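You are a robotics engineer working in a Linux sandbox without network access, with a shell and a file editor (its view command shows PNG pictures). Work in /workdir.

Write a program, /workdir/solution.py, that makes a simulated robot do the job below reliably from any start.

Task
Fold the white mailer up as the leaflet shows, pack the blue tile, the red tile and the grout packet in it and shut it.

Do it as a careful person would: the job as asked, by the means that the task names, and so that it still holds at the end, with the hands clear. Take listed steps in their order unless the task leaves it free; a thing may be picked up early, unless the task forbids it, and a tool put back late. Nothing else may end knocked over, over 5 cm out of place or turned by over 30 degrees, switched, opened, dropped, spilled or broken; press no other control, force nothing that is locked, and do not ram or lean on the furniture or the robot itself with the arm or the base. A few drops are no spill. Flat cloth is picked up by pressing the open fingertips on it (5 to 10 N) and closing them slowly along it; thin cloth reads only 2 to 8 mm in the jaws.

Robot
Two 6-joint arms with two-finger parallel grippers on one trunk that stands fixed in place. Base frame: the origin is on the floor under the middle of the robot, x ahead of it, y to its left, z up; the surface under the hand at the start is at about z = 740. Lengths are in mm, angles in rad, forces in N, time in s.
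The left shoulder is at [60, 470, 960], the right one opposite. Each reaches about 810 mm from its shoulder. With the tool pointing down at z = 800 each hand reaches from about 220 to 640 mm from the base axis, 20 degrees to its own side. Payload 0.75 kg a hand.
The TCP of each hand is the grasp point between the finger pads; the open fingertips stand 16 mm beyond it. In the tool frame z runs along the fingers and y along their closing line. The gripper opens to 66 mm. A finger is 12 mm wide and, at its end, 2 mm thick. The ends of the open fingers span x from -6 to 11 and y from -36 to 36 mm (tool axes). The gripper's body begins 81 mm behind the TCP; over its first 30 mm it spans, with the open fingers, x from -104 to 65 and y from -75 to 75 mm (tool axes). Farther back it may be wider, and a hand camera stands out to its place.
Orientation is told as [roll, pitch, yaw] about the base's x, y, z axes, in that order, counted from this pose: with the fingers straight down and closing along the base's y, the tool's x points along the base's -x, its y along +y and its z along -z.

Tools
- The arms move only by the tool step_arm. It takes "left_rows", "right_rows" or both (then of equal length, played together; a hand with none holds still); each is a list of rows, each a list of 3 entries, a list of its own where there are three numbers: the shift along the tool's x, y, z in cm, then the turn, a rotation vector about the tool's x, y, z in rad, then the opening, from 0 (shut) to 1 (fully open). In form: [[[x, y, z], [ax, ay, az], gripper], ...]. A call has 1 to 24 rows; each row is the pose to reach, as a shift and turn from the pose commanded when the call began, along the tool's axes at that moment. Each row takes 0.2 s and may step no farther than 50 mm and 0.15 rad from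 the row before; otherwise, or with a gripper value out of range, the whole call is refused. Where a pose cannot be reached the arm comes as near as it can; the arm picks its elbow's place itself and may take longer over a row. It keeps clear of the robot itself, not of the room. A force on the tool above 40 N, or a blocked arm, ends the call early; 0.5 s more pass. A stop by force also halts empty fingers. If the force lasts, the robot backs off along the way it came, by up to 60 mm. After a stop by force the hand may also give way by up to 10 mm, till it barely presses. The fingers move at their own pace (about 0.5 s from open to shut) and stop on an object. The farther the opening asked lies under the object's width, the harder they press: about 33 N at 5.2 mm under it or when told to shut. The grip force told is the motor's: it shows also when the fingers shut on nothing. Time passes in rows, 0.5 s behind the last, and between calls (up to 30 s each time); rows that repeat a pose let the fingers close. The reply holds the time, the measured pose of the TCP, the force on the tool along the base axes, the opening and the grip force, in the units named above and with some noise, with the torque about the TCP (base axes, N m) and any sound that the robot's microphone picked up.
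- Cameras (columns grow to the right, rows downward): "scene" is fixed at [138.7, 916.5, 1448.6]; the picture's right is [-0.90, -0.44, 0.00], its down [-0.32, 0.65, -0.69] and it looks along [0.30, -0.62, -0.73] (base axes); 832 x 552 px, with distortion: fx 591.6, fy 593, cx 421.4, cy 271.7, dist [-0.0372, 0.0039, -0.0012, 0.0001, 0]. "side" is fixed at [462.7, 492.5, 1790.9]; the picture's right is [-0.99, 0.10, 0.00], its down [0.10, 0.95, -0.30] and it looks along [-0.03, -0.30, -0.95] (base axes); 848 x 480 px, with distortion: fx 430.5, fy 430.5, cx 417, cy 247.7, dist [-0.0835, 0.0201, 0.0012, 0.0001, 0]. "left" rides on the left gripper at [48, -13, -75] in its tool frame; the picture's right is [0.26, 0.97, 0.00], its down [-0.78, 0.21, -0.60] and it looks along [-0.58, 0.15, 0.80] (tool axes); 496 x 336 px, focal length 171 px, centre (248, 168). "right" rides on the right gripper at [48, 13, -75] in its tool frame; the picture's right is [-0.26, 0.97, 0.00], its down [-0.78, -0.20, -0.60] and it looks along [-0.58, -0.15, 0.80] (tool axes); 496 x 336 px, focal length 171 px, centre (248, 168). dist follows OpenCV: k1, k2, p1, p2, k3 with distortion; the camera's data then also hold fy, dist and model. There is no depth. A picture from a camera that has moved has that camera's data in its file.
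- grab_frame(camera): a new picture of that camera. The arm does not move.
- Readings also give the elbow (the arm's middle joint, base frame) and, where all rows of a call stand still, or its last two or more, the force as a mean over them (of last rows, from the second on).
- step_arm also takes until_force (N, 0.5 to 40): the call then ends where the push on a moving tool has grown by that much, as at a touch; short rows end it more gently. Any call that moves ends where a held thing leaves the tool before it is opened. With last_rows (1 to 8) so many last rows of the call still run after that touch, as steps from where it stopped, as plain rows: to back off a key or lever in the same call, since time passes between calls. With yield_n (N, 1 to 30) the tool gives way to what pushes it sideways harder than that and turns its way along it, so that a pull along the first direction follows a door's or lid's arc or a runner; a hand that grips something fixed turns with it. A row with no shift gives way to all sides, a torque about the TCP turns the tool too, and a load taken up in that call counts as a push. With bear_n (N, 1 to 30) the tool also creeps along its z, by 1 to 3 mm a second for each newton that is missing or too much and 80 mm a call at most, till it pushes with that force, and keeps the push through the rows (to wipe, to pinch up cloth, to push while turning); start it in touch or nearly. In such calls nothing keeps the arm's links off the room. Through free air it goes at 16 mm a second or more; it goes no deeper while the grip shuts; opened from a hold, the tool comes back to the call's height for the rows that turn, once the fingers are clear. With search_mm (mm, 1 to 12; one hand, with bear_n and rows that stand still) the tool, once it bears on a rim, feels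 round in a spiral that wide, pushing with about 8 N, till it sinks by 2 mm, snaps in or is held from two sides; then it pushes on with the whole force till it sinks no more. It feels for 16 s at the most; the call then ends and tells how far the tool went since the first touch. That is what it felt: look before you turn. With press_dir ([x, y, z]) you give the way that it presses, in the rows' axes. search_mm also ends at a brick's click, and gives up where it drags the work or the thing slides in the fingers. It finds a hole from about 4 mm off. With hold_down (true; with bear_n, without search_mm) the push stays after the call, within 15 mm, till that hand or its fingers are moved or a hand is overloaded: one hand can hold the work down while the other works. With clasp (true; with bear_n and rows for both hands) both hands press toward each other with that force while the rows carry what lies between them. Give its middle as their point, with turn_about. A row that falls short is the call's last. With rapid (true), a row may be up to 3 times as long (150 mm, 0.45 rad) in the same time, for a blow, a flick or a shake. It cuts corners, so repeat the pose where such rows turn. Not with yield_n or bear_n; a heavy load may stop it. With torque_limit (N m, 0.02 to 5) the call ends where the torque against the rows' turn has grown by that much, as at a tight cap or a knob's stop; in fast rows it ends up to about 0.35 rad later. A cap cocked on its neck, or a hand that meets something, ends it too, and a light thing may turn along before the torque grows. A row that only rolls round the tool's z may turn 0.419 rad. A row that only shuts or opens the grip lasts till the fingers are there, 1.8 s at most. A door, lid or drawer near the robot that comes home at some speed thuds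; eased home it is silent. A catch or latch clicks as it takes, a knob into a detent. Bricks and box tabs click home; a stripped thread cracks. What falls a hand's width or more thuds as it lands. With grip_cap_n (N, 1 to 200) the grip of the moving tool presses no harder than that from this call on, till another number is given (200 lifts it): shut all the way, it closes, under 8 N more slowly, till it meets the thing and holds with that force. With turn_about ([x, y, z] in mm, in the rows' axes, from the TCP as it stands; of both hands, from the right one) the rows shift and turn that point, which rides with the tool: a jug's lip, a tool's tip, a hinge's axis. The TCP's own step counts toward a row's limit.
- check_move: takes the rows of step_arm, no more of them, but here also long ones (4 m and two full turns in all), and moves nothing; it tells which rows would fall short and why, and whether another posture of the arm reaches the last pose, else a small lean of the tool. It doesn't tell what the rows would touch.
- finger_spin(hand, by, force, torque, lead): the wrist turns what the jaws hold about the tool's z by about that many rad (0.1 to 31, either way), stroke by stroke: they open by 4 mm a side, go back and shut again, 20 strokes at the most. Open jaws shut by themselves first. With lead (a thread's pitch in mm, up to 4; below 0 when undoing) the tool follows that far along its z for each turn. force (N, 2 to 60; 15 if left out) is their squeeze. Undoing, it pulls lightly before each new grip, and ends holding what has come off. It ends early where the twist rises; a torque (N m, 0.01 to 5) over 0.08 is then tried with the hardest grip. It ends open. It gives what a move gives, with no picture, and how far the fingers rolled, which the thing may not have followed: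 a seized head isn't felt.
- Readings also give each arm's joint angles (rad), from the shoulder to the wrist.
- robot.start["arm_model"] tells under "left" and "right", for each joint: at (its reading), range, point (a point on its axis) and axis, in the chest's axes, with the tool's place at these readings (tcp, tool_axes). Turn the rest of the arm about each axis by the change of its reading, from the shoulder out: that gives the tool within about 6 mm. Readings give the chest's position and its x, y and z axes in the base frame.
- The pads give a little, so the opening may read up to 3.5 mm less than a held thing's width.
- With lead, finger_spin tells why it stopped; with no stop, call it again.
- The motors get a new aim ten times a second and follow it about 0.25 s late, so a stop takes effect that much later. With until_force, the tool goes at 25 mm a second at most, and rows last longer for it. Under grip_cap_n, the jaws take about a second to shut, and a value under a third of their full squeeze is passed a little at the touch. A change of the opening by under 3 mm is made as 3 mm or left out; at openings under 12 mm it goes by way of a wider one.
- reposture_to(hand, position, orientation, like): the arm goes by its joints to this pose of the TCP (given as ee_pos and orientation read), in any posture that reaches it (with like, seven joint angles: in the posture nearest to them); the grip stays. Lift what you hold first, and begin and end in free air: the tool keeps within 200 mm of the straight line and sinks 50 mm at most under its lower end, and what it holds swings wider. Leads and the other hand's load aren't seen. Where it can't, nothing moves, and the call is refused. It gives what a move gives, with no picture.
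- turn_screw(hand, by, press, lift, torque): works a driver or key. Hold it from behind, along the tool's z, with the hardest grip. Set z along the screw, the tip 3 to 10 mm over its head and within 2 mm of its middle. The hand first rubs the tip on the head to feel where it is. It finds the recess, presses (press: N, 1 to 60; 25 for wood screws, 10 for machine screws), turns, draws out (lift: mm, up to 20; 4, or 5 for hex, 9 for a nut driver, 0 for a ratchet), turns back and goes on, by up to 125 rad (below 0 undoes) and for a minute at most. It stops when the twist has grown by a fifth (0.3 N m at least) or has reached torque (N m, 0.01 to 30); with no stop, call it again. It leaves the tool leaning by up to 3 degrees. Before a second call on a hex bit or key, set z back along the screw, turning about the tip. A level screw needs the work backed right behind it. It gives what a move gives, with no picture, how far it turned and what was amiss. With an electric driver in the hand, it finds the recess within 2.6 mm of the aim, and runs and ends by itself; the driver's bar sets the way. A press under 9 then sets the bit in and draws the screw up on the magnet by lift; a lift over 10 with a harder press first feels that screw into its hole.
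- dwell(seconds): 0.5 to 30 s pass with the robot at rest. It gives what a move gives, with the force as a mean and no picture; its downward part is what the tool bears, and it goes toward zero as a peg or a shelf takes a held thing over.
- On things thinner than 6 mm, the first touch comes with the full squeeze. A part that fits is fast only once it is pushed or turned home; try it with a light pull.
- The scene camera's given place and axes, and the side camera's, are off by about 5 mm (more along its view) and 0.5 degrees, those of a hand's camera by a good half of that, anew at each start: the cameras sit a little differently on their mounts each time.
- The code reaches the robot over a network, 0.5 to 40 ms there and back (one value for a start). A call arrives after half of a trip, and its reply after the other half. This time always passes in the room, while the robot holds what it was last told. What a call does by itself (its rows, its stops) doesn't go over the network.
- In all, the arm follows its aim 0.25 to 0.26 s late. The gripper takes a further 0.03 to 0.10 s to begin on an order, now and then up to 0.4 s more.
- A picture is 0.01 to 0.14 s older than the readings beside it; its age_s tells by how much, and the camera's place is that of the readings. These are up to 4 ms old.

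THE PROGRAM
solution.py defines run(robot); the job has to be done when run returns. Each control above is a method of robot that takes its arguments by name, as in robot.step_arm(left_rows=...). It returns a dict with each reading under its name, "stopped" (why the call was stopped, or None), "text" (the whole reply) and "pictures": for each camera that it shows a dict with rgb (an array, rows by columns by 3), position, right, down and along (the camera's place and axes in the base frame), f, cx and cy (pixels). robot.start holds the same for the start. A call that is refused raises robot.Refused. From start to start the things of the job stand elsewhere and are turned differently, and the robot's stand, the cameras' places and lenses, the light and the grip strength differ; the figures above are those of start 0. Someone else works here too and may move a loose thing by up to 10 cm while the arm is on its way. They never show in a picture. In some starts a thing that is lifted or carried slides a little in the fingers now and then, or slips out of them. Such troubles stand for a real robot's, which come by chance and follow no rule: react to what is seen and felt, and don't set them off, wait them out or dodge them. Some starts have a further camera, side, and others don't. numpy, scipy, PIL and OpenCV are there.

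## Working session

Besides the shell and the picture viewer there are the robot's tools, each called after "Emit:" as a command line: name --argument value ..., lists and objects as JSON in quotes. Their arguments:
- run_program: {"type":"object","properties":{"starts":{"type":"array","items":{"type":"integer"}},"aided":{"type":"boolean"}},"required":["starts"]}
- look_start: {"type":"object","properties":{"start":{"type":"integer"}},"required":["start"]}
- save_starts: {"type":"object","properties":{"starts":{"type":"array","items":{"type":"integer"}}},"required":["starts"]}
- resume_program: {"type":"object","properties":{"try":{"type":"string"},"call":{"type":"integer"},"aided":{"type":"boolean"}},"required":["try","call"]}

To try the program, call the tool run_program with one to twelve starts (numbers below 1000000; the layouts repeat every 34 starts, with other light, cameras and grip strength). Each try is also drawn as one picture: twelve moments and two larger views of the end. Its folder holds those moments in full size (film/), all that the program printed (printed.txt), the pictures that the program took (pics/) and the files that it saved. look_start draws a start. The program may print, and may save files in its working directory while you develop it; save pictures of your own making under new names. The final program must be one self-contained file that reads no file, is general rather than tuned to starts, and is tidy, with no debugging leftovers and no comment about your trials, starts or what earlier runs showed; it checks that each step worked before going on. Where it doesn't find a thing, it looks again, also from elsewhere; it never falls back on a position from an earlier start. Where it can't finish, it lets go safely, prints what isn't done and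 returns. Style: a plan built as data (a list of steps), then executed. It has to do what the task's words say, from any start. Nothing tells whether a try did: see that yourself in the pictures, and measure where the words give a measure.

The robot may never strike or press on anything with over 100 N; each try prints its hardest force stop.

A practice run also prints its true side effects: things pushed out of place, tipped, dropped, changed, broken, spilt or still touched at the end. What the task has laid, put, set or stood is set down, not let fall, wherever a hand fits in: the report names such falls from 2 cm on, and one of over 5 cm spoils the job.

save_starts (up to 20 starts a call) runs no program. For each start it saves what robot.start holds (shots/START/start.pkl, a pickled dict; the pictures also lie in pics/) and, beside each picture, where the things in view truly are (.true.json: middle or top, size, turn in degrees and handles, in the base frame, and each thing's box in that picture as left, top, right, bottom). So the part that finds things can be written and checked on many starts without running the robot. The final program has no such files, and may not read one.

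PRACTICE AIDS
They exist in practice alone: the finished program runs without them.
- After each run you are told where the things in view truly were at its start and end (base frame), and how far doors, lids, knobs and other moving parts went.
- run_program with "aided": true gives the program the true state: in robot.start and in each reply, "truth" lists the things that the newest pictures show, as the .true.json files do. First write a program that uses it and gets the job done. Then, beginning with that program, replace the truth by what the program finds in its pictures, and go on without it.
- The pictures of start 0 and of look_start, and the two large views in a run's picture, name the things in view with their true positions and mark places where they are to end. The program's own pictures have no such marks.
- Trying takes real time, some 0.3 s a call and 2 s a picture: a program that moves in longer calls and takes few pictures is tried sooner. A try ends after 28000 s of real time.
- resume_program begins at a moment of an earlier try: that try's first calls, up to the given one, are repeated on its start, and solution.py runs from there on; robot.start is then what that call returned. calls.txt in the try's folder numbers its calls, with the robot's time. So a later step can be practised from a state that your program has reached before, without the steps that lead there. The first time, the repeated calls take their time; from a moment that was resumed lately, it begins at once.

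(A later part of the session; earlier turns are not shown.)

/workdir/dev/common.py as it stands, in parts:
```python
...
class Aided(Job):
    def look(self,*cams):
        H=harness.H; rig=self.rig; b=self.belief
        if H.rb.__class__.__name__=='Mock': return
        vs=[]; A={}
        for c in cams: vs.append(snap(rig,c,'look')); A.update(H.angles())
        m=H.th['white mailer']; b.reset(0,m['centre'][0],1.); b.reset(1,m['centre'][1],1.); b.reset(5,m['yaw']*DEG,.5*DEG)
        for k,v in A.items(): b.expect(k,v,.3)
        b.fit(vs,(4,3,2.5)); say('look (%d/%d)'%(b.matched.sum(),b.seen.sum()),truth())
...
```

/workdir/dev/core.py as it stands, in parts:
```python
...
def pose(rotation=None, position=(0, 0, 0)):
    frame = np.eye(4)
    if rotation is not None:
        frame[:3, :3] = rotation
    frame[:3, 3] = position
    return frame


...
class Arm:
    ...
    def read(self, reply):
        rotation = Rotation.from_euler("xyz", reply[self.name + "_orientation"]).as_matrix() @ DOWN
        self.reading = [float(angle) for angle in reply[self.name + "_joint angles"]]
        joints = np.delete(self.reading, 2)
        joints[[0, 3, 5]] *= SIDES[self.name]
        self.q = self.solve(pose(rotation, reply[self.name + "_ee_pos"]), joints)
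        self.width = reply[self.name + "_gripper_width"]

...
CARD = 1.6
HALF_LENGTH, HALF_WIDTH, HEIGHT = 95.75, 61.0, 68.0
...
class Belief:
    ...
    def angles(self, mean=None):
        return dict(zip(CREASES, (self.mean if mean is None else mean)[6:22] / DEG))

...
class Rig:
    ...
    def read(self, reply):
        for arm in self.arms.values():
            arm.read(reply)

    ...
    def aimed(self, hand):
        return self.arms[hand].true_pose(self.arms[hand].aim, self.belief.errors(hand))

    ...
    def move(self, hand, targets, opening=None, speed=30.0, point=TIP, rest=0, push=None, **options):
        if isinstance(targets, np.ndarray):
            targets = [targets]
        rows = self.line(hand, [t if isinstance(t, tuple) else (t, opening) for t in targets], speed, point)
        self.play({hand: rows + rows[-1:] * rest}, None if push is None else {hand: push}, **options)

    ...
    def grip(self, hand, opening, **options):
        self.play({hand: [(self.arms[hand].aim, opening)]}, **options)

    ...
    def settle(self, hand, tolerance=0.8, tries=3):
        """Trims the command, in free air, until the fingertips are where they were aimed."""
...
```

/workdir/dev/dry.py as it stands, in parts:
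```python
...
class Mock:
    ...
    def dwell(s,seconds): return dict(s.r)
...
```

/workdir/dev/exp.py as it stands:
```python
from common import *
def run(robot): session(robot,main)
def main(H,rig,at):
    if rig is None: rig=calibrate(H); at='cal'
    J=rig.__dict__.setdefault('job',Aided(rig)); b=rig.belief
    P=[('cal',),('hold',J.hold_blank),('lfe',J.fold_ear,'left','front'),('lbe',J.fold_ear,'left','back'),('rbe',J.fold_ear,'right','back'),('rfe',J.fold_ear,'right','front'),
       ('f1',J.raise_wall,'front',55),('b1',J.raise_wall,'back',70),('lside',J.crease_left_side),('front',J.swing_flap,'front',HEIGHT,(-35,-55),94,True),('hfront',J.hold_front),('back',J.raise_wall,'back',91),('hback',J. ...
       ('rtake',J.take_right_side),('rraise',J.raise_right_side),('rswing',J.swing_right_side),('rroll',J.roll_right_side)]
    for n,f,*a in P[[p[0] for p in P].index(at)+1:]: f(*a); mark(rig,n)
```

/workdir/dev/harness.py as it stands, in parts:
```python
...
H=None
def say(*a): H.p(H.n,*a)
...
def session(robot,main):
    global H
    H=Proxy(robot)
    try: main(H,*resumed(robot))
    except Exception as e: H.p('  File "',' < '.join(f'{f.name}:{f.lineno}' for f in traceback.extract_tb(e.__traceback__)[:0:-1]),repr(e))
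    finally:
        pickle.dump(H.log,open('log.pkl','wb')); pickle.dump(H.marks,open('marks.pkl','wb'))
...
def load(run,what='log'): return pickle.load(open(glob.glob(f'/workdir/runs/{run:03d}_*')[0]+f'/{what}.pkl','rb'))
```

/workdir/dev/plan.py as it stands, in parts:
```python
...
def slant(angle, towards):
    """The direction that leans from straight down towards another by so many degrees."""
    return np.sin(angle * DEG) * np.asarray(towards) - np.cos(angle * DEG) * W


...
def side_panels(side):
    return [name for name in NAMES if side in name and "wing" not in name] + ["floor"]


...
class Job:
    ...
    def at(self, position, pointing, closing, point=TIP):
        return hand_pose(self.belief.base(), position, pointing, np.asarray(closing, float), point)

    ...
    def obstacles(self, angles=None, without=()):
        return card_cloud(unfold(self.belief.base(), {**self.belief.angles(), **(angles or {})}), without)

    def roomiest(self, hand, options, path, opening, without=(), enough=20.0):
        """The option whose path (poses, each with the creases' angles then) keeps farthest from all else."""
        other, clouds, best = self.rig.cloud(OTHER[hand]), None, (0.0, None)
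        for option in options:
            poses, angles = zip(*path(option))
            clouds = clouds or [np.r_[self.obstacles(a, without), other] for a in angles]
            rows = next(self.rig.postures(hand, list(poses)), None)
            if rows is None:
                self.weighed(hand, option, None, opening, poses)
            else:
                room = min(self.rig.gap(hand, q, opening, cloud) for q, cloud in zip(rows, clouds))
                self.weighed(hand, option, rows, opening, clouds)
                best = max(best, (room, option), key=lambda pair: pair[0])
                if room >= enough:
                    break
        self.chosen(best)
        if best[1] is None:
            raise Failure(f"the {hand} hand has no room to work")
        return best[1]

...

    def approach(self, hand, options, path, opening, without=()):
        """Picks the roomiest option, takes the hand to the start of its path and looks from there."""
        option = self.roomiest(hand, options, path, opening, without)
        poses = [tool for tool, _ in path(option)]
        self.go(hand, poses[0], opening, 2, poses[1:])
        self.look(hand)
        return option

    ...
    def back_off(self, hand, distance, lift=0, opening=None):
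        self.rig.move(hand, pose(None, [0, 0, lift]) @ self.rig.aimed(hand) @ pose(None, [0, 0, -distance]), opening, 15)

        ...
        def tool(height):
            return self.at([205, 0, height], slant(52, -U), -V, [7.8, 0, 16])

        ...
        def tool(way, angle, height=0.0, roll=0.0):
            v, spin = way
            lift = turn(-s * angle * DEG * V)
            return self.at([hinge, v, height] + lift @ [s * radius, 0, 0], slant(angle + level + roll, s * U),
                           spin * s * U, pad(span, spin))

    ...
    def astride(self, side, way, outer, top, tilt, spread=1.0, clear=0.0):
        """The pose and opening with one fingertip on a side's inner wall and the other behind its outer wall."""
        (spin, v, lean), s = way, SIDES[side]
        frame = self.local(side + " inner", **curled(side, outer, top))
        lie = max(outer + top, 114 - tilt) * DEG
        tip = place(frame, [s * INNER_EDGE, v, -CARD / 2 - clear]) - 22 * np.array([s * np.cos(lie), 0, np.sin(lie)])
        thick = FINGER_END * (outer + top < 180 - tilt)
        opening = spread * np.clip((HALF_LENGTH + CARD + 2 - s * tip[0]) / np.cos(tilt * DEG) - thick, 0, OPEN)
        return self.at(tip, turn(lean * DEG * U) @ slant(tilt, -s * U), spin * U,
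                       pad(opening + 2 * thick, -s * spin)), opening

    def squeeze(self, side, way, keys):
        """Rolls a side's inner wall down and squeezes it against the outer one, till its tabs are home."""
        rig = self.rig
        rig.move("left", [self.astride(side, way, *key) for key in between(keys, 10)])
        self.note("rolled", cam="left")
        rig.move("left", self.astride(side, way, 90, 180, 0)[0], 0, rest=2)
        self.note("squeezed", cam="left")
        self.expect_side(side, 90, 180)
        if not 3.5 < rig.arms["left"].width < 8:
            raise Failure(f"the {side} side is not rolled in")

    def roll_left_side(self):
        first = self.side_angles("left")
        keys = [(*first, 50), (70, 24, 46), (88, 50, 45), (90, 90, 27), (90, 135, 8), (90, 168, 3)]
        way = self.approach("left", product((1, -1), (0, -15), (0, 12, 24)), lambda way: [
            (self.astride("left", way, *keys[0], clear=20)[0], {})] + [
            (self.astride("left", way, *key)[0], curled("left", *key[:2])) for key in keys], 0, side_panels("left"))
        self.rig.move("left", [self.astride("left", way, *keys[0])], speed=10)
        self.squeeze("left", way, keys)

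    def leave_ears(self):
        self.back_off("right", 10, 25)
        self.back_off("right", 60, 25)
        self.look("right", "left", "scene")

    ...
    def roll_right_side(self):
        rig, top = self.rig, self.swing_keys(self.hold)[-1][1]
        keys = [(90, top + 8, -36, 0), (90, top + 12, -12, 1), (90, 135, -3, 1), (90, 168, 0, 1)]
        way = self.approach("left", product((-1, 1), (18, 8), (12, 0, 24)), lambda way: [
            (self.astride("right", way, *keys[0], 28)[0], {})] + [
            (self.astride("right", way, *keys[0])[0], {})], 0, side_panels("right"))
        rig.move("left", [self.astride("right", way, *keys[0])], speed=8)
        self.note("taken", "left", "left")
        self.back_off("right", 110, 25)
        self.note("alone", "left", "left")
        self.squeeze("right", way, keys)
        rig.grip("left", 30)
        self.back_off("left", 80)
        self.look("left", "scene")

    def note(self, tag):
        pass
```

```bash
cd /workdir/dev; python3 - <<'E'
s=open('plan.py').read()
s=s.replace("def roomiest(self, hand, options, path, opening, without=(), enough=20.0):","def roomiest(self, hand, options, path, opening, without=(), shared=None, enough=20.0):")
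s=s.replace("[np.r_[self.obstacles(a, without), other] for a in angles]","[np.r_[self.obstacles(a, without), other[:0 if shared and k >= shared else None]]\n                                for k, a in enumerate(angles)]")
s=s.replace("def approach(self, hand, options, path, opening, without=()):","def approach(self, hand, options, path, opening, without=(), shared=None):")
s=s.replace("option = self.roomiest(hand, options, path, opening, without)","option = self.roomiest(hand, options, path, opening, without, shared)")
s=s.replace('''            (self.astride("right", way, *keys[0])[0], {})], 0, side_panels("right"))''','''            (self.astride("right", way, *key)[0], {}) for key in keys], 0, side_panels("right"), 2)''')
open('plan.py','w').write(s)
E
python3 dry.py 5 42 lid | cut -c1-170;  grep -E "chose|MARK" /tmp/dry/log.txt | tail -2
```

```text
call 193
  ! back_off:111 left gap -17 body 106 jump 0.03 [-0.9  0.4  1.7  0.2  0.8 -1. ] [-0.9  0.6  1.7  0.3  0.9 -0.9]
dry ok t=435
236 chose 17 (-1, 8, 12)
247 MARK rroll t=435 real 1
```

```bash
cd /workdir/dev; sed -i 's/self.back_off("right", 110, 25)/self.back_off("right", 190, 10)/' plan.py; python3 dry.py 5 42 lid | cut -c1-170
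```

```text
call 193
dry ok t=436
```

Emit:
resume_program --try "042_start5" --call 193 --aided true

```text
start 5: the program ran to its end; ended at 378 s after 8 calls; force stops 0; side effects: sample box right back ear is still touched; sample box left side is still touched; sample box left inner is still touched; sample box right front ear is still touched; picture: runs/044_start5/film.png
truly, at the start (base frame, mm): white mailer middle [388.0, 224.0, 741.0], turned -92.0 degrees; blue tile middle [483.0, -228.0, 757.0], turned -29.0 degrees; white mailer inside top [392.0, 223.0, 742.0], turned -92.0 degrees; red tile middle [528.0, -156.0, 757.0], turned -29.0 degrees; grout packet middle [572.0, -84.0, 758.0], turned -34.0 degrees; sample board middle [528.0, -156.0, 744.0], turned -31.0 degrees; white mailer right inner wall middle [380.0, 22.0, 741.0], turned to 0.0 degrees (shut 90.0, open 0.0); white mailer right front ear middle [290.0, 106.0, 741.0], turned to -0.0 degrees (shut 90.0, open 0.0); white mailer front wall middle [293.0, 227.0, 741.0], turned to 0.0 degrees (shut 90.0, open 0.0); white mailer right outer wall middle [383.0, 94.0, 741.0], turned to 0.0 degrees (shut 90.0, open 0.0); white mailer right wall top middle [381.0, 57.0, 741.0], turned to 0.0 degrees (shut 90.0, open 0.0); white mailer right back ear middle [477.0, 99.0, 741.0], turned to 0.0 degrees (shut 90.0, open 0.0); white mailer back wall middle [483.0, 220.0, 741.0], turned to -0.0 degrees (shut 90.0, open 0.0); white mailer left front ear middle [299.0, 348.0, 741.0], turned to -0.0 degrees (shut 90.0, open 0.0); white mailer left outer wall middle [392.0, 353.0, 741.0], turned to -0.0 degrees (shut 90.0, open 0.0); white mailer left wall top middle [394.0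, 390.0, 741.0], turned to 0.0 degrees (shut 90.0, open 0.0)
truly, at the end (base frame, mm): white mailer middle [390.0, 225.0, 741.0], turned -93.0 degrees; blue tile middle [483.0, -228.0, 757.0], turned -29.0 degrees; white mailer inside top [394.0, 225.0, 742.0], turned -93.0 degrees; red tile middle [528.0, -156.0, 757.0], turned -29.0 degrees; grout packet middle [572.0, -84.0, 758.0], turned -34.0 degrees; white mailer left inner wall middle [394.0, 308.0, 776.0], turned to 65.4 degrees (shut 90.0, open 0.0); white mailer left outer wall middle [395.0, 321.0, 775.0], turned to 89.5 degrees (shut 90.0, open 0.0); white mailer left wall top middle [395.0, 319.0, 808.0], turned to 99.9 degrees (shut 90.0, open 0.0); white mailer right back ear middle [420.0, 139.0, 773.0], turned to 110.8 degrees (shut 90.0, open 0.0); white mailer right front ear middle [351.0, 137.0, 773.0], turned to 97.0 degrees (shut 90.0, open 0.0); white mailer right outer wall middle [383.0, 95.0, 742.0], turned to 1.3 degrees (shut 90.0, open 0.0); white mailer back wall middle [450.0, 222.0, 775.0], turned to 91.1 degrees (shut 90.0, open 0.0); white mailer right lid wing middle [484.0, 106.0, 855.0], turned to 0.3 degrees (shut 90.0, open 0.0); white mailer front wall middle [329.0, 228.0, 775.0], turned to 90.9 degrees (shut 90.0, open 0.0); white mailer right wall top middle [381.0, 59.0, 743.0], turned to 0.6 degrees (shut 90.0, open 0.0); white mailer left lid wing middle [496.0, 333.0, 855.0], turned to 0.1 degrees (shut 90.0, open 0.0)
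truly, parts that move: white mailer right inner wall turns from 90 (shut) to 0 (open) degrees: 0 at the start, 0 to 0.5 on the way, 0.5 at the end; white mailer right front ear turns from 90 (shut) to 0 (open) degrees: -0 at the start, -0 to 97.4 on the way, 97 at the end; white mailer front wall turns from 90 (shut) to 0 (open) degrees: 0 at the start, 0 to 91.1 on the way, 90.9 at the end; white mailer right outer wall turns from 90 (shut) to 0 (open) degrees: 0 at the start, 0 to 1.3 on the way, 1.3 at the end; white mailer right wall top turns from 90 (shut) to 0 (open) degrees: 0 at the start, 0 to 0.6 on the way, 0.6 at the end; white mailer right back ear turns from 90 (shut) to 0 (open) degrees: 0 at the start, 0 to 110.8 on the way, 110.8 at the end; white mailer back wall turns from 90 (shut) to 0 (open) degrees: -0 at the start, -0 to 91.1 on the way, 91.1 at the end; white mailer left front ear turns from 90 (shut) to 0 (open) degrees: -0 at the start, -0 to 89.9 on the way, 89.6 at the end
```

```bash
cd /workdir; N=70 ./last 6 .5 | cut -c1-190
```

```text
14:04
193 resumed 042_start5 lid 0.5
193 chose 27 (-1, 0, 12)
196 look (136/172) | T 389 226 741 -93 t0 F=91 B=91 L=-43 rr=1 rfe=97 rbe=109 lo=42 lr=1 li=9
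199 rolled at [-86.5   1.3  28.2] miss [-3.6 -1.2 -2.5] g 17.9 F [-2 -8  8] | T 390 225 741 -93 t0 F=91 B=91 ro=1 rfe=97 rbe=111 lo=90 lr=102 li=61 lfe=90 lbe=90
201 squeezed at [-87.5   1.3  28.4] miss [-7.2 -1.3 -3.9] g 16.0 F [ 0 -8 10] | T 390 225 741 -93 t0 F=91 B=91 ro=1 rfe=97 rbe=111 lo=90 lr=100 li=65 lfe=90 lbe=90
  File " squeeze:357 < roll_left_side:366 < main:9 Failure('the left side is not rolled in')
```

```bash
cd /workdir/dev; python3 - <<'E'
s=open('plan.py').read()
s=s.replace('''        rig.move("left", self.astride(side, way, 90, 180, 0)[0], 0, rest=2)
        self.note("squeezed", cam="left")
''','''        rig.move("left", [self.astride(side, way, 90, *key)[0] for key in ((166, -6), (169, -2), (174, 3), (180, 6))], 0, rest=2)
        self.note("squeezed", cam="left")
        rig.move("left", self.astride(side, way, 90, 180, 0)[0], 0)
        self.note("level")
''')
s=s.replace("(90, 135, 8), (90, 168, 3)]","(90, 135, 6), (90, 163, -6)]").replace("(90, 135, -3, 1), (90, 168, 0, 1)]","(90, 135, -6, 1), (90, 163, -6, 1)]")
s=s.replace("(HALF_LENGTH + CARD + 2 - s * tip[0])","(HALF_LENGTH + np.interp(top, [150, 170], [3.5, CARD / 2]) - s * tip[0])")
open('plan.py','w').write(s)
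E
python3 dry.py 5 42 lid | cut -c1-170
```

```text
call 193
dry ok t=439
```

Emit:
resume_program --try "042_start5" --call 193 --aided true

```text
start 5: the program ran to its end; ended at 446 s after 69 calls; force stops 0; side effects: sample box right inner is still touched; picture: runs/045_start5/film.png
truly, at the start (base frame, mm): white mailer middle [388.0, 224.0, 741.0], turned -92.0 degrees; blue tile middle [483.0, -228.0, 757.0], turned -29.0 degrees; white mailer inside top [392.0, 223.0, 742.0], turned -92.0 degrees; red tile middle [528.0, -156.0, 757.0], turned -29.0 degrees; grout packet middle [572.0, -84.0, 758.0], turned -34.0 degrees; sample board middle [528.0, -156.0, 744.0], turned -31.0 degrees; white mailer right inner wall middle [380.0, 22.0, 741.0], turned to 0.0 degrees (shut 90.0, open 0.0); white mailer right front ear middle [290.0, 106.0, 741.0], turned to -0.0 degrees (shut 90.0, open 0.0); white mailer front wall middle [293.0, 227.0, 741.0], turned to 0.0 degrees (shut 90.0, open 0.0); white mailer right outer wall middle [383.0, 94.0, 741.0], turned to 0.0 degrees (shut 90.0, open 0.0); white mailer right wall top middle [381.0, 57.0, 741.0], turned to 0.0 degrees (shut 90.0, open 0.0); white mailer right back ear middle [477.0, 99.0, 741.0], turned to 0.0 degrees (shut 90.0, open 0.0); white mailer back wall middle [483.0, 220.0, 741.0], turned to -0.0 degrees (shut 90.0, open 0.0); white mailer left front ear middle [299.0, 348.0, 741.0], turned to -0.0 degrees (shut 90.0, open 0.0); white mailer left outer wall middle [392.0, 353.0, 741.0], turned to -0.0 degrees (shut 90.0, open 0.0); white mailer left wall top middle [394.0, 390.0, 741.0], turned to 0.0 degrees (shut 90.0, open 0.0)
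truly, at the end (base frame, mm): white mailer middle [395.0, 151.0, 741.0], turned -86.0 degrees; blue tile middle [483.0, -228.0, 757.0], turned -29.0 degrees; white mailer inside top [399.0, 151.0, 742.0], turned -86.0 degrees; red tile middle [528.0, -156.0, 757.0], turned -29.0 degrees; grout packet middle [572.0, -84.0, 758.0], turned -34.0 degrees; white mailer back wall middle [465.0, 156.0, 774.0], turned to 74.4 degrees (shut 90.0, open 0.0); white mailer right inner wall middle [400.0, 88.0, 812.0], turned to 52.7 degrees (shut 90.0, open 0.0); white mailer front wall middle [325.0, 146.0, 774.0], turned to 74.4 degrees (shut 90.0, open 0.0); white mailer right outer wall middle [402.0, 53.0, 775.0], turned to 86.2 degrees (shut 90.0, open 0.0); white mailer right back ear middle [445.0, 60.0, 780.0], turned to 88.4 degrees (shut 90.0, open 0.0); white mailer right wall top middle [402.0, 53.0, 811.0], turned to 42.9 degrees (shut 90.0, open 0.0); white mailer right front ear middle [358.0, 54.0, 780.0], turned to 88.4 degrees (shut 90.0, open 0.0); white mailer left back ear middle [432.0, 254.0, 779.0], turned to 75.3 degrees (shut 90.0, open 0.0); white mailer left front ear middle [344.0, 248.0, 780.0], turned to 75.2 degrees (shut 90.0, open 0.0); white mailer left inner wall middle [387.0, 264.0, 809.0], turned to 62.0 degrees (shut 90.0, open 0.0); white mailer left outer wall middle [387.0, 271.0, 765.0], turned to 45.4 degrees (shut 90.0, open 0.0)
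truly, parts that move: white mailer right inner wall turns from 90 (shut) to 0 (open) degrees: 0 at the start, 0 to 89.8 on the way, 52.7 at the end; white mailer right front ear turns from 90 (shut) to 0 (open) degrees: -0 at the start, -0 to 107.3 on the way, 88.4 at the end; white mailer front wall turns from 90 (shut) to 0 (open) degrees: 0 at the start, 0 to 91.1 on the way, 74.4 at the end; white mailer right outer wall turns from 90 (shut) to 0 (open) degrees: 0 at the start, 0 to 91.5 on the way, 86.2 at the end; white mailer right wall top turns from 90 (shut) to 0 (open) degrees: 0 at the start, 0 to 79.1 on the way, 42.9 at the end; white mailer right back ear turns from 90 (shut) to 0 (open) degrees: 0 at the start, 0 to 114.7 on the way, 88.4 at the end; white mailer back wall turns from 90 (shut) to 0 (open) degrees: -0 at the start, -0 to 91.2 on the way, 74.4 at the end; white mailer left front ear turns from 90 (shut) to 0 (open) degrees: -0 at the start, -0 to 90 on the way, 75.2 at the end
```

```bash
cd /workdir; N=70 ./last 6 .5 | cut -c1-190
```

```text
14:07
193 resumed 042_start5 lid 0.5
193 chose 27 (-1, 0, 12)
196 look (133/171) | T 389 226 741 -93 t0 F=91 B=91 L=-43 rr=1 rfe=97 rbe=109 lo=42 lr=1 li=9
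199 rolled at [-85.9   0.9  29.6] miss [-1.5 -1.1 -1.1] g 20.3 F [-3 -6  3] | T 390 223 741 -93 t0 F=91 B=91 rfe=95 rbe=113 lo=90 lr=101 li=63 lfe=90 lbe=90
201 squeezed at [-89.3   2.5  29.5] miss [-4.  -2.5 -5.3] g 6.2 F [ 6  9 -1] | T 391 222 741 -93 t0 F=89 B=91 rfe=92 rbe=115 lo=90 lr=70 li=110 lfe=90 lbe=90
202 level at [-89.7   2.3  29.5] miss [-3.6 -2.3 -4.9] g 5.5 F [ -3 -10  13] | T 391 222 741 -93 t0 F=89 B=91 rfe=92 rbe=114 lo=90 lr=74 li=106 lfe=90 lbe=90
202 MARK lroll t=379 real 25
207 look (483/609) | T 391 222 741 -93 t0 F=84 B=84 rfe=74 rbe=74 lo=90 lr=74 li=106 lfe=90 lbe=90
207 MARK free t=382 real 31
207 chose 19 (1, 192, -28, 0, 50)
210 look (185/209) | T 391 222 741 -93 t0 F=84 B=84 rr=1 lo=90 lr=74 li=106 lfe=90 lbe=90
212 tilted at [-100.8    1.9   29.2] miss [-1.7 -2.9 -5.5] g 5.5 F [1 7 4] | T 390 225 757 -94 t10 F=84 B=84 rr=1 lo=90 lr=75 li=106 lfe=90 lbe=90
216 under at [165.  -26.4  56.7] miss [-1.1 -1.6  0. ] g 65.9 F [ 8 -4  4] | T 391 223 742 -93 t0 B=84 ro=15 rr=8 ri=8 rfe=74 rbe=74 lo=90 lr=76 li=105 lfe=90 lbe=90
219 grip at [183.  -29.6  33.6] miss [ 1.6  1.6 -1.5] g 0.8 F [-3  0  3] | T 391 222 742 -93 t0 B=84 ro=12 rr=13 ri=14 rfe=74 rbe=74 lo=90 lr=76 li=104 lfe=90 lbe=90
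223 look (410/476) | T 391 222 741 -93 t0 ro=13 rr=13 ri=13 rfe=74 rbe=74 lo=90 lr=73 li=106 lfe=90 lbe=90
223 MARK rtake t=402 real 57
223 chose 16 (-1, 10)
225 look (177/226) | T 390 221 741 -93 t0 F=83 B=83 L=-41 ro=12 rr=13 ri=14 rfe=74 rbe=74 lr=73 li=106
227 ears at [105.5  -1.   38.4] miss [-3.5  1.  -0.4] g 36.3 F [ 9  9 -4] | T 390 221 741 -93 t0 F=83 B=83 L=-41 ro=12 rr=13 ri=14 rfe=107 rbe=106 lr=73 li=106
229 raised at [162.  -27.5  71.6] miss [-1.2 -0.5 -0.2] g 0.8 F [-1  2 -6] | T 394 233 750 -94 t5 F=83 B=83 L=-41 ro=27 rr=4 ri=4 rfe=96 rbe=99 lo=90 li=106
232 look (138/439) | T 394 235 752 -94 t6 F=83 B=83 L=-41 ro=23 rr=5 ri=5 rfe=75 rbe=74 lr=73 li=106
232 MARK rraise t=413 real 71
232 chose 39 (-1, 12)
234 look (70/204) | T 395 236 754 -94 t7 ro=22 rr=5 ri=5 rfe=75 rbe=74 lo=90 lr=73 li=105 lfe=90 lbe=90
237 pinned at [-93.    0.8  39.6] miss [-0.4 -0.8  0.4] g 5.9 F [ 0 -2  5] | T 394 232 750 -94 t5 B=83 ro=32 rr=2 rfe=76 rbe=76 lo=90 lr=71 li=109 lfe=90 lbe=90
239 (52, 10, 66.0, 50) at [132.7 -25.2 103. ] miss [-2.  -2.8  1. ] g 65.9 F [11 -6  2] | T 395 235 742 -93 t0 B=83 ro=51 rr=5 ri=4 rfe=82 rbe=82 lo=90 lr=66 li=114 lfe=90 lbe=90
241 (70, 25, 66.0, 50) at [ 98.4 -25.2 116.6] miss [-1.2 -2.8  1.5] g 65.9 F [11 -7  2] | T 395 235 741 -93 t0 B=83 ro=74 rr=5 ri=4 rfe=87 rbe=87 lo=90 lr=65 li=115 lfe=90 lbe=90
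243 (88, 50, 66.0, 50) at [ 61.5 -22.5 114.1] miss [-3.1 -5.5  0.9] g 65.9 F [16 -9  3] | T 396 236 741 -93 t0 B=83 ro=92 rr=19 ri=12 rfe=100 rbe=100 lo=90 lr=65 li=115 lfe=90 lbe=90
245 (90, 66, 40, 50) at [ 59.8 -23.2 104.5] miss [-0.1 -4.8 -5.1] g 40.2 F [-2  1  5] | T 395 237 741 -93 t0 B=83 ro=90 rr=38 ri=13 rfe=90 rbe=90 lo=90 lr=65 li=115 lfe=90 lbe=90
247 (90, 102, 0, 50) at [ 67.3 -26.4  73.4] miss [ 0.7 -1.6 -2.9] g 0.0 F [-1  1  5] | T 395 237 741 -93 t0 F=83 ro=86 rr=77 ri=12 rfe=89 rbe=89 lo=90 lr=65 li=115 lfe=90 lbe=90
251 look (466/563) | T 395 238 741 -93 t0 F=82 ro=86 rr=79 ri=13 rfe=89 rbe=89 lo=50 lr=46 li=61 lfe=81 lbe=81
251 MARK rswing t=431 real 93
251 chose 8 (-1, 18, 12)
253 look (83/110) | T 395 238 741 -93 t0 F=82 B=82 L=-40 ro=86 rr=79 ri=14 rfe=89 rbe=89 li=61 lbe=81
255 taken at [49.7 19.2 59.6] miss [ 2.  -1.4 -1.1] g 0.0 F [-3 -5  5] | T 397 233 741 -93 t0 F=82 B=82 L=-40 ro=86 rr=69 ri=40 rfe=89 rbe=89 li=61 lbe=81
257 alone at [50.7 19.3 59.6] miss [ 1.  -1.6 -1. ] g 0.0 F [-2 -4  5] | T 396 231 741 -92 t0 F=82 B=82 L=-40 ro=86 rr=69 ri=39 rfe=89 rbe=89 li=61 lbe=81
259 rolled at [85.5 19.1 29.1] miss [ 1.9 -1.4 -0.6] g 20.3 F [-6 -6  5] | T 395 196 741 -91 t0 F=80 B=80 L=-41 ro=89 rr=52 ri=90 rfe=89 rbe=89 lfe=78 lbe=78
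261 squeezed at [92.1 18.4 24.7] miss [ 1.2 -0.3 -0.5] g 0.0 F [-8 -7  2] | T 395 153 741 -87 t0 F=76 B=76 L=-40 ro=88 rr=46 ri=58 rfe=89 rbe=89 li=62 lfe=75 lbe=75
262 level at [93.1 18.  24.9] miss [ 0.2 -0.  -0.3] g 0.0 F [ 8  7 -5] | T 395 151 741 -86 t0 F=74 B=74 ro=86 rr=43 ri=53 rfe=88 rbe=88 lo=45 li=62 lfe=75 lbe=75
  File " squeeze:359 < roll_right_side:448 < main:9 Failure('the right side is not rolled in')
```

```bash
cd /workdir/dev; cp exp.py exp_main.py; cat > exp.py <<'E'
from common import *
def run(robot): session(robot,main)
def main(H,rig,at):
    J=rig.job; b=rig.belief; way=(-1,0,12)
    def n(tag): J.note(tag,cam='left'); a=H.angles(); say('   ',[a.get('left '+k) for k in ('outer','rim','inner')])
    rig.move('left',rig.tool('left'),0)
    rig.grip('left',30); n('open'); H.dwell(seconds=1); n('dwell'); J.look('left')
    T=J.astride('left',way,90,180,0)[0]
    rig.move('left',pose(None,[0,0,-10])@T,30,8); rig.grip('left',0); n('deep'); say(H.r['text'][-300:])
    rig.grip('left',30); n('open')
    J.back_off('left',80)
    t=lambda w: J.at([-92,0,w],slant(8,V),-U)
    rig.move('left',t(80),0); rig.settle('left'); rig.move('left',t(70),speed=4); n('touch')
    for f in (5,12,22): rig.move('left',t(70),push=-f*W,rest=1); n('press %d'%f)
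    rig.move('left',t(95)); n('off')
    J.leave_ears(); n('free')
E
python3 dry.py 5 45 lroll | cut -c1-170
```

```text
call 202
dry ok t=395
```

Emit:
resume_program --try "045_start5" --call 202 --aided true

```text
start 5: the program ran to its end; ended at 399 s after 30 calls; force stops 0; side effects: sample box left inner is still touched; picture: runs/046_start5/film.png
truly, at the start (base frame, mm): white mailer middle [388.0, 224.0, 741.0], turned -92.0 degrees; blue tile middle [483.0, -228.0, 757.0], turned -29.0 degrees; white mailer inside top [392.0, 223.0, 742.0], turned -92.0 degrees; red tile middle [528.0, -156.0, 757.0], turned -29.0 degrees; grout packet middle [572.0, -84.0, 758.0], turned -34.0 degrees; sample board middle [528.0, -156.0, 744.0], turned -31.0 degrees; white mailer right inner wall middle [380.0, 22.0, 741.0], turned to 0.0 degrees (shut 90.0, open 0.0); white mailer right front ear middle [290.0, 106.0, 741.0], turned to -0.0 degrees (shut 90.0, open 0.0); white mailer front wall middle [293.0, 227.0, 741.0], turned to 0.0 degrees (shut 90.0, open 0.0); white mailer right outer wall middle [383.0, 94.0, 741.0], turned to 0.0 degrees (shut 90.0, open 0.0); white mailer right wall top middle [381.0, 57.0, 741.0], turned to 0.0 degrees (shut 90.0, open 0.0); white mailer right back ear middle [477.0, 99.0, 741.0], turned to 0.0 degrees (shut 90.0, open 0.0); white mailer back wall middle [483.0, 220.0, 741.0], turned to -0.0 degrees (shut 90.0, open 0.0); white mailer left front ear middle [299.0, 348.0, 741.0], turned to -0.0 degrees (shut 90.0, open 0.0); white mailer left outer wall middle [392.0, 353.0, 741.0], turned to -0.0 degrees (shut 90.0, open 0.0); white mailer left wall top middle [394.0, 390.0, 741.0],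 turned to 0.0 degrees (shut 90.0, open 0.0)
truly, at the end (base frame, mm): white mailer middle [369.0, 234.0, 745.0], turned -97.0 degrees; blue tile middle [483.0, -228.0, 757.0], turned -29.0 degrees; white mailer inside top [373.0, 234.0, 746.0], turned -97.0 degrees; red tile middle [528.0, -156.0, 757.0], turned -29.0 degrees; grout packet middle [572.0, -84.0, 758.0], turned -34.0 degrees; white mailer left inner wall middle [387.0, 343.0, 819.0], turned to 54.2 degrees (shut 90.0, open 0.0); white mailer left wall top middle [389.0, 372.0, 800.0], turned to 46.3 degrees (shut 90.0, open 0.0); white mailer left outer wall middle [385.0, 351.0, 771.0], turned to 49.9 degrees (shut 90.0, open 0.0); white mailer left back ear middle [454.0, 326.0, 781.0], turned to 75.1 degrees (shut 90.0, open 0.0); white mailer left front ear middle [325.0, 340.0, 791.0], turned to 76.4 degrees (shut 90.0, open 0.0); white mailer right front ear middle [301.0, 141.0, 791.0], turned to 73.7 degrees (shut 90.0, open 0.0); white mailer right back ear middle [431.0, 126.0, 781.0], turned to 74.1 degrees (shut 90.0, open 0.0); white mailer back wall middle [458.0, 224.0, 759.0], turned to 37.0 degrees (shut 90.0, open 0.0); white mailer front wall middle [291.0, 244.0, 778.0], turned to 53.3 degrees (shut 90.0, open 0.0); white mailer right outer wall middle [354.0, 105.0, 746.0], turned to 0.4 degrees (shut 90.0, open 0.0); white mailer right inner wall middle [346.0, 34.0, 747.0], turned to 0.5 degrees (shut 90.0, open 0.0)
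truly, parts that move: white mailer right inner wall turns from 90 (shut) to 0 (open) degrees: 0 at the start, 0 to 0.5 on the way, 0.5 at the end; white mailer right front ear turns from 90 (shut) to 0 (open) degrees: -0 at the start, -0 to 97.4 on the way, 73.7 at the end; white mailer front wall turns from 90 (shut) to 0 (open) degrees: 0 at the start, 0 to 91.1 on the way, 53.3 at the end; white mailer right outer wall turns from 90 (shut) to 0 (open) degrees: 0 at the start, 0 to 0.5 on the way, 0.4 at the end; white mailer right wall top turns from 90 (shut) to 0 (open) degrees: 0 at the start, 0 to 0.6 on the way, 0.6 at the end; white mailer right back ear turns from 90 (shut) to 0 (open) degrees: 0 at the start, 0 to 115.6 on the way, 74.1 at the end; white mailer back wall turns from 90 (shut) to 0 (open) degrees: -0 at the start, -0 to 91.3 on the way, 37 at the end; white mailer left front ear turns from 90 (shut) to 0 (open) degrees: -0 at the start, -0 to 89.6 on the way, 76.4 at the end
```

```bash
cd /workdir; N=70 ./last 6 .5 | cut -c1-190
```

```text
14:13
202 resumed 045_start5 lroll 0.5
205 open at [-89.9   2.6  29.4] miss [ 0.1 -0.2 -0.1] g 30.4 F [0 1 2] | T 391 222 741 -93 t0 F=89 B=91 rfe=91 rbe=115 lo=90 lr=73 li=105 lfe=90 lbe=90
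205     [89.7, 73.3, 104.6]
207 dwell at [-89.9   2.6  29.4] miss [ 0.1 -0.2 -0.1] g 30.4 F [1 1 1] | T 391 222 741 -93 t0 F=89 B=91 rfe=91 rbe=115 lo=90 lr=73 li=105 lfe=90 lbe=90
207     [89.7, 73.3, 104.6]
208 look (110/133) | T 391 222 741 -93 t0 F=89 B=91 rfe=91 rbe=115 lo=90 lr=73 li=105 lfe=90 lbe=90
211 deep at [-93.5   0.4  14.1] miss [ 0.2 -0.4  0.4] g 5.1 F [-5 -8  2] | T 391 222 741 -93 t0 F=88 B=91 rfe=89 rbe=116 lo=90 lr=72 li=108 lfe=90 lbe=90
211     [89.9, 72.1, 108.1]
211 rasp_force: 0.6
right_joint angles: [1.007, 0.967, 0.0, 1.218, -0.887, -0.173, 0.677]
right_elbow: [210.0, -233.0, 1081.0]
left joints allow a turn about the tool's z of: [3.665, -2.443]
chest position: [-0.2, -0.1, 959.9]
chest axes: [[1.0, 0.0, 0.0003], [0.0, 1.0, 0.0001], [-0.0003, -0.0001, 1.0]]
213 open at [-93.5   0.6  14.2] miss [ 0.2 -0.6  0.3] g 30.0 F [0 2 1] | T 391 222 741 -93 t0 F=88 B=91 rfe=89 rbe=116 lo=89 lr=72 li=96 lfe=90 lbe=90
213     [89.3, 72.0, 96.3]
218 touch at [-93.2  -0.7  72.4] miss [ 1.2  0.7 -2.4] g 0.0 F [ 2 -1  7] | T 391 222 741 -93 t0 B=91 rfe=89 rbe=116 lo=88 lr=69 li=75 lfe=89 lbe=90
218     [88.1, 68.7, 74.6]
220 press 5 at [-93.1  -0.9  71.3] miss [ 1.1  0.9 -1.3] g 0.0 F [ 1  1 11] | T 391 222 741 -93 t0 B=91 rfe=89 rbe=116 lo=88 lr=76 li=65 lfe=89 lbe=90
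220     [87.9, 76.5, 64.9]
222 press 12 at [-92.6  -1.4  70.8] miss [ 0.6  1.4 -0.8] g 0.0 F [ 1  1 16] | T 391 222 741 -93 t0 B=91 rfe=89 rbe=115 lo=88 lr=80 li=59 lfe=89 lbe=90
222     [87.9, 79.5, 58.8]
224 press 22 at [-92.7  -1.5  70.7] miss [ 0.7  1.5 -0.7] g 0.0 F [ 1  1 22] | T 391 222 741 -93 t0 B=91 rfe=89 rbe=115 lo=88 lr=81 li=55 lfe=89 lbe=90
224     [87.9, 81.3, 55.1]
226 off at [-92.2  -0.8  95.1] miss [ 0.2  0.8 -0.1] g 0.0 F [ 0  0 -7] | T 390 222 741 -92 t0 B=91 rfe=89 rbe=115 lo=86 lr=64 li=55 lfe=89 lbe=90
226     [85.5, 64.4, 54.8]
231 look (565/845) | T 369 234 745 -97 t4 F=53 B=37 rfe=74 rbe=74 lo=50 lr=46 li=54 lfe=76 lbe=75
232 free at [-82.3  15.8  96.3] miss [-0.5  0.3 -1.3] g 0.0 F [ 0  2 -6] | T 369 234 745 -97 t4 F=53 B=37 rfe=74 rbe=74 lo=50 lr=46 li=54 lfe=76 lbe=75
232     [49.9, 46.3, 54.2]
```

```bash
cd /workdir/dev; cat > exp.py <<'E'
from common import *
def run(robot): session(robot,main)
def main(H,rig,at):
    J=rig.job; b=rig.belief; way=(-1,0,12)
    def n(tag): J.note(tag,cam='left'); a=H.angles(); say('   ',[a.get('left '+k) for k in ('outer','rim','inner')],a.get('front'),a.get('back'),H.r['left_grasp_force'])
    rig.move('left',rig.tool('left'),0)
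    rig.move('right',pose(None,[0,0,2.5])@rig.tool('right')); n('R up')
    T=rig.aimed('left')
    rig.move('left',T,0,rest=3,grip_cap_n=8); n('cap')
    for d,f in ((2,6),(5,12),(8,18)):
        rig.move('left',pose(None,[0,0,-d])@T,0,rest=2,push=-f*W); n('down %d'%d)
    rig.move('left',rig.tool('left'),0); rig.grip('left',30,grip_cap_n=200); n('open')
    J.back_off('left',80); n('off')
    J.leave_ears(); n('free')
E
python3 dry.py 5 45 lroll | cut -c1-170
```

```text
call 202
dry ok t=391
```

Emit:
resume_program --try "045_start5" --call 202 --aided true

```text
start 5: the program ran to its end; ended at 393 s after 22 calls; force stops 0; side effects: none; picture: runs/047_start5/film.png
truly, at the start (base frame, mm): white mailer middle [388.0, 224.0, 741.0], turned -92.0 degrees; blue tile middle [483.0, -228.0, 757.0], turned -29.0 degrees; white mailer inside top [392.0, 223.0, 742.0], turned -92.0 degrees; red tile middle [528.0, -156.0, 757.0], turned -29.0 degrees; grout packet middle [572.0, -84.0, 758.0], turned -34.0 degrees; sample board middle [528.0, -156.0, 744.0], turned -31.0 degrees; white mailer right inner wall middle [380.0, 22.0, 741.0], turned to 0.0 degrees (shut 90.0, open 0.0); white mailer right front ear middle [290.0, 106.0, 741.0], turned to -0.0 degrees (shut 90.0, open 0.0); white mailer front wall middle [293.0, 227.0, 741.0], turned to 0.0 degrees (shut 90.0, open 0.0); white mailer right outer wall middle [383.0, 94.0, 741.0], turned to 0.0 degrees (shut 90.0, open 0.0); white mailer right wall top middle [381.0, 57.0, 741.0], turned to 0.0 degrees (shut 90.0, open 0.0); white mailer right back ear middle [477.0, 99.0, 741.0], turned to 0.0 degrees (shut 90.0, open 0.0); white mailer back wall middle [483.0, 220.0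, 741.0], turned to -0.0 degrees (shut 90.0, open 0.0); white mailer left front ear middle [299.0, 348.0, 741.0], turned to -0.0 degrees (shut 90.0, open 0.0); white mailer left outer wall middle [392.0, 353.0, 741.0], turned to -0.0 degrees (shut 90.0, open 0.0); white mailer left wall top middle [394.0, 390.0, 741.0], turned to 0.0 degrees (shut 90.0, open 0.0)
truly, at the end (base frame, mm): white mailer middle [389.0, 224.0, 741.0], turned -93.0 degrees; blue tile middle [483.0, -228.0, 757.0], turned -29.0 degrees; white mailer inside top [393.0, 224.0, 742.0], turned -93.0 degrees; red tile middle [528.0, -156.0, 757.0], turned -29.0 degrees; grout packet middle [572.0, -84.0, 758.0], turned -34.0 degrees; white mailer left wall top middle [394.0, 318.0, 810.0], turned to 77.8 degrees (shut 90.0, open 0.0); white mailer left inner wall middle [394.0, 315.0, 777.0], turned to 101.5 degrees (shut 90.0, open 0.0); white mailer left outer wall middle [394.0, 320.0, 775.0], turned to 89.6 degrees (shut 90.0, open 0.0); white mailer left front ear middle [356.0, 319.0, 776.0], turned to 89.5 degrees (shut 90.0, open 0.0); white mailer left back ear middle [431.0, 316.0, 776.0], turned to 89.5 degrees (shut 90.0, open 0.0); white mailer front wall middle [324.0, 227.0, 774.0], turned to 83.5 degrees (shut 90.0, open 0.0); white mailer left lid wing middle [508.0, 331.0, 850.0], turned to 0.1 degrees (shut 90.0, open 0.0); white mailer right front ear middle [345.0, 125.0, 776.0], turned to 74.3 degrees (shut 90.0, open 0.0); white mailer right lid wing middle [496.0, 105.0, 850.0], turned to 0.3 degrees (shut 90.0, open 0.0); white mailer right back ear middle [422.0, 121.0, 776.0], turned to 74.2 degrees (shut 90.0, open 0.0); white mailer back wall middle [454.0, 221.0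, 775.0], turned to 83.5 degrees (shut 90.0, open 0.0)
truly, parts that move: white mailer right inner wall turns from 90 (shut) to 0 (open) degrees: 0 at the start, 0 to 0 on the way, 0 at the end; white mailer right front ear turns from 90 (shut) to 0 (open) degrees: -0 at the start, -0 to 91.5 on the way, 74.3 at the end; white mailer front wall turns from 90 (shut) to 0 (open) degrees: 0 at the start, 0 to 88.8 on the way, 83.5 at the end; white mailer right outer wall turns from 90 (shut) to 0 (open) degrees: 0 at the start, 0 to 0.5 on the way, -0 at the end; white mailer right wall top turns from 90 (shut) to 0 (open) degrees: 0 at the start, 0 to 0 on the way, 0 at the end; white mailer right back ear turns from 90 (shut) to 0 (open) degrees: 0 at the start, 0 to 114.6 on the way, 74.2 at the end; white mailer back wall turns from 90 (shut) to 0 (open) degrees: -0 at the start, -0 to 91.2 on the way, 83.5 at the end; white mailer left front ear turns from 90 (shut) to 0 (open) degrees: -0 at the start, -0 to 89.8 on the way, 89.5 at the end
```

```bash
cd /workdir; N=70 ./last 6 .5 | cut -c1-190
```

```text
14:15
202 resumed 045_start5 lroll 0.5
205 R up at [-89.7   2.7  29.5] miss [-0.1 -0.3 -0.2] g 5.5 F [ 2  3 -7] | T 391 222 741 -93 t0 F=88 B=91 rfe=75 rbe=83 lo=90 lr=74 li=106 lfe=90 lbe=90
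205     [89.8, 73.8, 106.4] 87.8 91.2 31.9
207 cap at [-88.4   3.3  30.1] miss [-1.3 -0.9 -0.8] g 5.9 F [ 0  0 -6] | T 391 221 742 -93 t0 F=83 B=83 rfe=74 rbe=74 lo=90 lr=74 li=107 lfe=90 lbe=90
207     [89.8, 73.5, 106.7] 83.4 83.2 10.7
209 down 2 at [-89.6   3.4  29.3] miss [-0.1 -1.  -2. ] g 5.9 F [-2 -3 12] | T 392 222 741 -93 t0 F=83 B=83 rfe=74 rbe=74 lo=90 lr=74 li=106 lfe=90 lbe=90
209     [89.8, 74.3, 105.9] 83.4 83.3 9.8
211 down 5 at [-89.6   2.4  23.7] miss [-0.2  0.   0.6] g 6.2 F [ 3  4 11] | T 391 222 741 -93 t0 F=83 B=83 rfe=74 rbe=74 lo=90 lr=76 li=104 lfe=90 lbe=90
211     [89.7, 76.5, 103.8] 83.4 83.3 8.2
213 down 8 at [-91.4  -1.6  16.3] miss [1.6 4.1 5. ] g 6.2 F [ 3  6 12] | T 389 224 741 -93 t0 F=84 B=83 rfe=74 rbe=74 lo=90 lr=78 li=102 lfe=90 lbe=90
213     [89.7, 78.1, 102.2] 83.5 83.4 7.9
216 open at [-91.3  -1.4  16. ] miss [-0.1 -0.2  0.3] g 30.0 F [2 2 0] | T 389 224 741 -93 t0 F=84 B=84 rfe=74 rbe=74 lo=90 lr=78 li=102 lfe=90 lbe=90
216     [89.6, 77.8, 101.5] 83.5 83.5 0.1
218 off at [-92.9 -17.3  93.4] miss [ 1.4 -0.8  1.2] g 30.0 F [ 0  1 -7] | T 389 224 741 -93 t0 F=84 B=84 rfe=74 rbe=74 lo=90 lr=78 li=102 lfe=90 lbe=90
218     [89.6, 77.8, 101.5] 83.5 83.5 0.0
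223 look (669/802) | T 389 224 741 -93 t0 F=84 B=84 rfe=74 rbe=74 lo=90 lr=78 li=102 lfe=90 lbe=90
224 free at [-94.5 -15.9  94.6] miss [ 1.1 -1.1  0. ] g 30.0 F [-1  2 -7] | T 389 224 741 -93 t0 F=84 B=84 rfe=74 rbe=74 lo=90 lr=78 li=102 lfe=90 lbe=90
224     [89.6, 77.8, 101.5] 83.5 83.5 0.0
```

```bash
cd /workdir/dev; cp exp_main.py exp.py; cat exp_fold.py; python3 - <<'E'
import json,glob,numpy as np
for n in range(34):
    th={}
    for f in glob.glob(f'/workdir/shots/{n}/pics/*.true.json'):
        for t in json.load(open(f))['things']: th[t['name']]=t
    m=th['white mailer']; b=th.get('sample board')
    print(n,m['centre'][:2],m['yaw'],m['size'],'board',b and (b['centre'][:2],b['yaw']),'side' if glob.glob(f'/workdir/shots/{n}/pics/*side.png') else '')
E
```

```text
from common import *
def run(robot): session(robot,main)
def main(H,rig,at):
    if rig is None: rig=calibrate(H); at='cal'
    J=rig.__dict__.setdefault('job',Aided(rig)); b=rig.belief
    P=[('cal',),('hold',J.hold_blank),('lfe',J.fold_ear,'left','front'),('lbe',J.fold_ear,'left','back'),('rbe',J.fold_ear,'right','back'),('rfe',J.fold_ear,'right','front'),
       ('ltip',J.raise_side,'left'),('f1',J.raise_wall,'front',55),('front',J.raise_wall,'front',91),('hfront',J.hold_front),('b1',J.raise_wall,'back',60),('back',J.raise_wall,'back',91),('hback',J.hold_back),('lid',J.lay_lid_back),('more',J.swing_flap,'left inner',-235,(0,),curled('left',30,62),30),('lroll',J.roll_side,'left')]
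    for n,f,*a in P[[p[0] for p in P].index(at)+1:]: f(*a); mark(rig,n)
0 [350.0, 358.0] -59.0 [191.0, 122.0, 2.0] board ([421.0, -68.0], -148.0) side
1 [390.0, 321.0] -90.0 [191.0, 122.0, 2.0] board None side
2 [321.0, 255.0] -92.0 [191.0, 122.0, 2.0] board None side
3 [294.0, 215.0] -119.0 [191.0, 122.0, 2.0] board ([494.0, -178.0], 154.0) side
4 [347.0, 235.0] -98.0 [191.0, 122.0, 2.0] board ([423.0, -173.0], 13.0) side
5 [388.0, 224.0] -92.0 [191.0, 122.0, 2.0] board ([528.0, -156.0], -31.0) side
6 [353.0, 398.0] -99.0 [191.0, 122.0, 2.0] board ([534.0, 4.0], -37.0) side
7 [353.0, 249.0] -73.0 [191.0, 122.0, 2.0] board None side
8 [386.0, 381.0] -102.0 [191.0, 122.0, 2.0] board ([524.0, 4.0], 173.0) side
9 [407.0, 283.0] -77.0 [191.0, 122.0, 2.0] board ([454.0, -156.0], 69.0) side
10 [378.0, 314.0] -69.0 [191.0, 122.0, 2.0] board None side
11 [293.0, 261.0] -84.0 [191.0, 122.0, 2.0] board ([376.0, -109.0], 51.0) side
12 [373.0, 329.0] -92.0 [191.0, 122.0, 2.0] board None side
13 [366.0, 317.0] -58.0 [191.0, 122.0, 2.0] board None side
14 [372.0, 258.0] -103.0 [191.0, 122.0, 2.0] board ([456.0, -127.0], 170.0) side
15 [339.0, 361.0] -125.0 [191.0, 122.0, 2.0] board ([525.0, -9.0], 124.0) side
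16 [448.0, 349.0] -77.0 [191.0, 122.0, 2.0] board None side
17 [381.0, 207.0] -56.0 [191.0, 122.0, 2.0] board ([443.0, -99.0], 65.0) side
18 [367.0, 382.0] -113.0 [191.0, 122.0, 2.0] board ([366.0, 1.0], -164.0) side
19 [453.0, 278.0] -54.0 [191.0, 122.0, 2.0] board ([472.0, -173.0], -84.0) side
20 [400.0, 218.0] -62.0 [191.0, 122.0, 2.0] board ([545.0, -214.0], -63.0) side
21 [341.0, 223.0] -127.0 [191.0, 122.0, 2.0] board None side
22 [335.0, 269.0] -62.0 [191.0, 122.0, 2.0] board ([421.0, -38.0], 95.0) side
23 [338.0, 276.0] -72.0 [191.0, 122.0, 2.0] board None side
24 [377.0, 331.0] -60.0 [191.0, 122.0, 2.0] board ([470.0, -72.0], 73.0) side
25 [303.0, 216.0] -123.0 [191.0, 122.0, 2.0] board ([422.0, -173.0], -133.0) side
26 [383.0, 390.0] -58.0 [191.0, 122.0, 2.0] board ([420.0, -49.0], -2.0) side
27 [323.0, 251.0] -85.0 [191.0, 122.0, 2.0] board ([487.0, -163.0], -130.0) side
28 [334.0, 290.0] -88.0 [191.0, 122.0, 2.0] board ([444.0, -100.0], 115.0) side
29 [328.0, 202.0] -94.0 [191.0, 122.0, 2.0] board None side
30 [357.0, 188.0] -62.0 [191.0, 122.0, 2.0] board ([461.0, -221.0], -155.0) side
31 [334.0, 155.0] -123.0 [191.0, 122.0, 2.0] board ([556.0, -100.0], 60.0) side
32 [385.0, 296.0] -96.0 [191.0, 122.0, 2.0] board ([372.0, -111.0], -164.0) side
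33 [385.0, 282.0] -58.0 [191.0, 122.0, 2.0] board ([429.0, -111.0], -51.0) side
```

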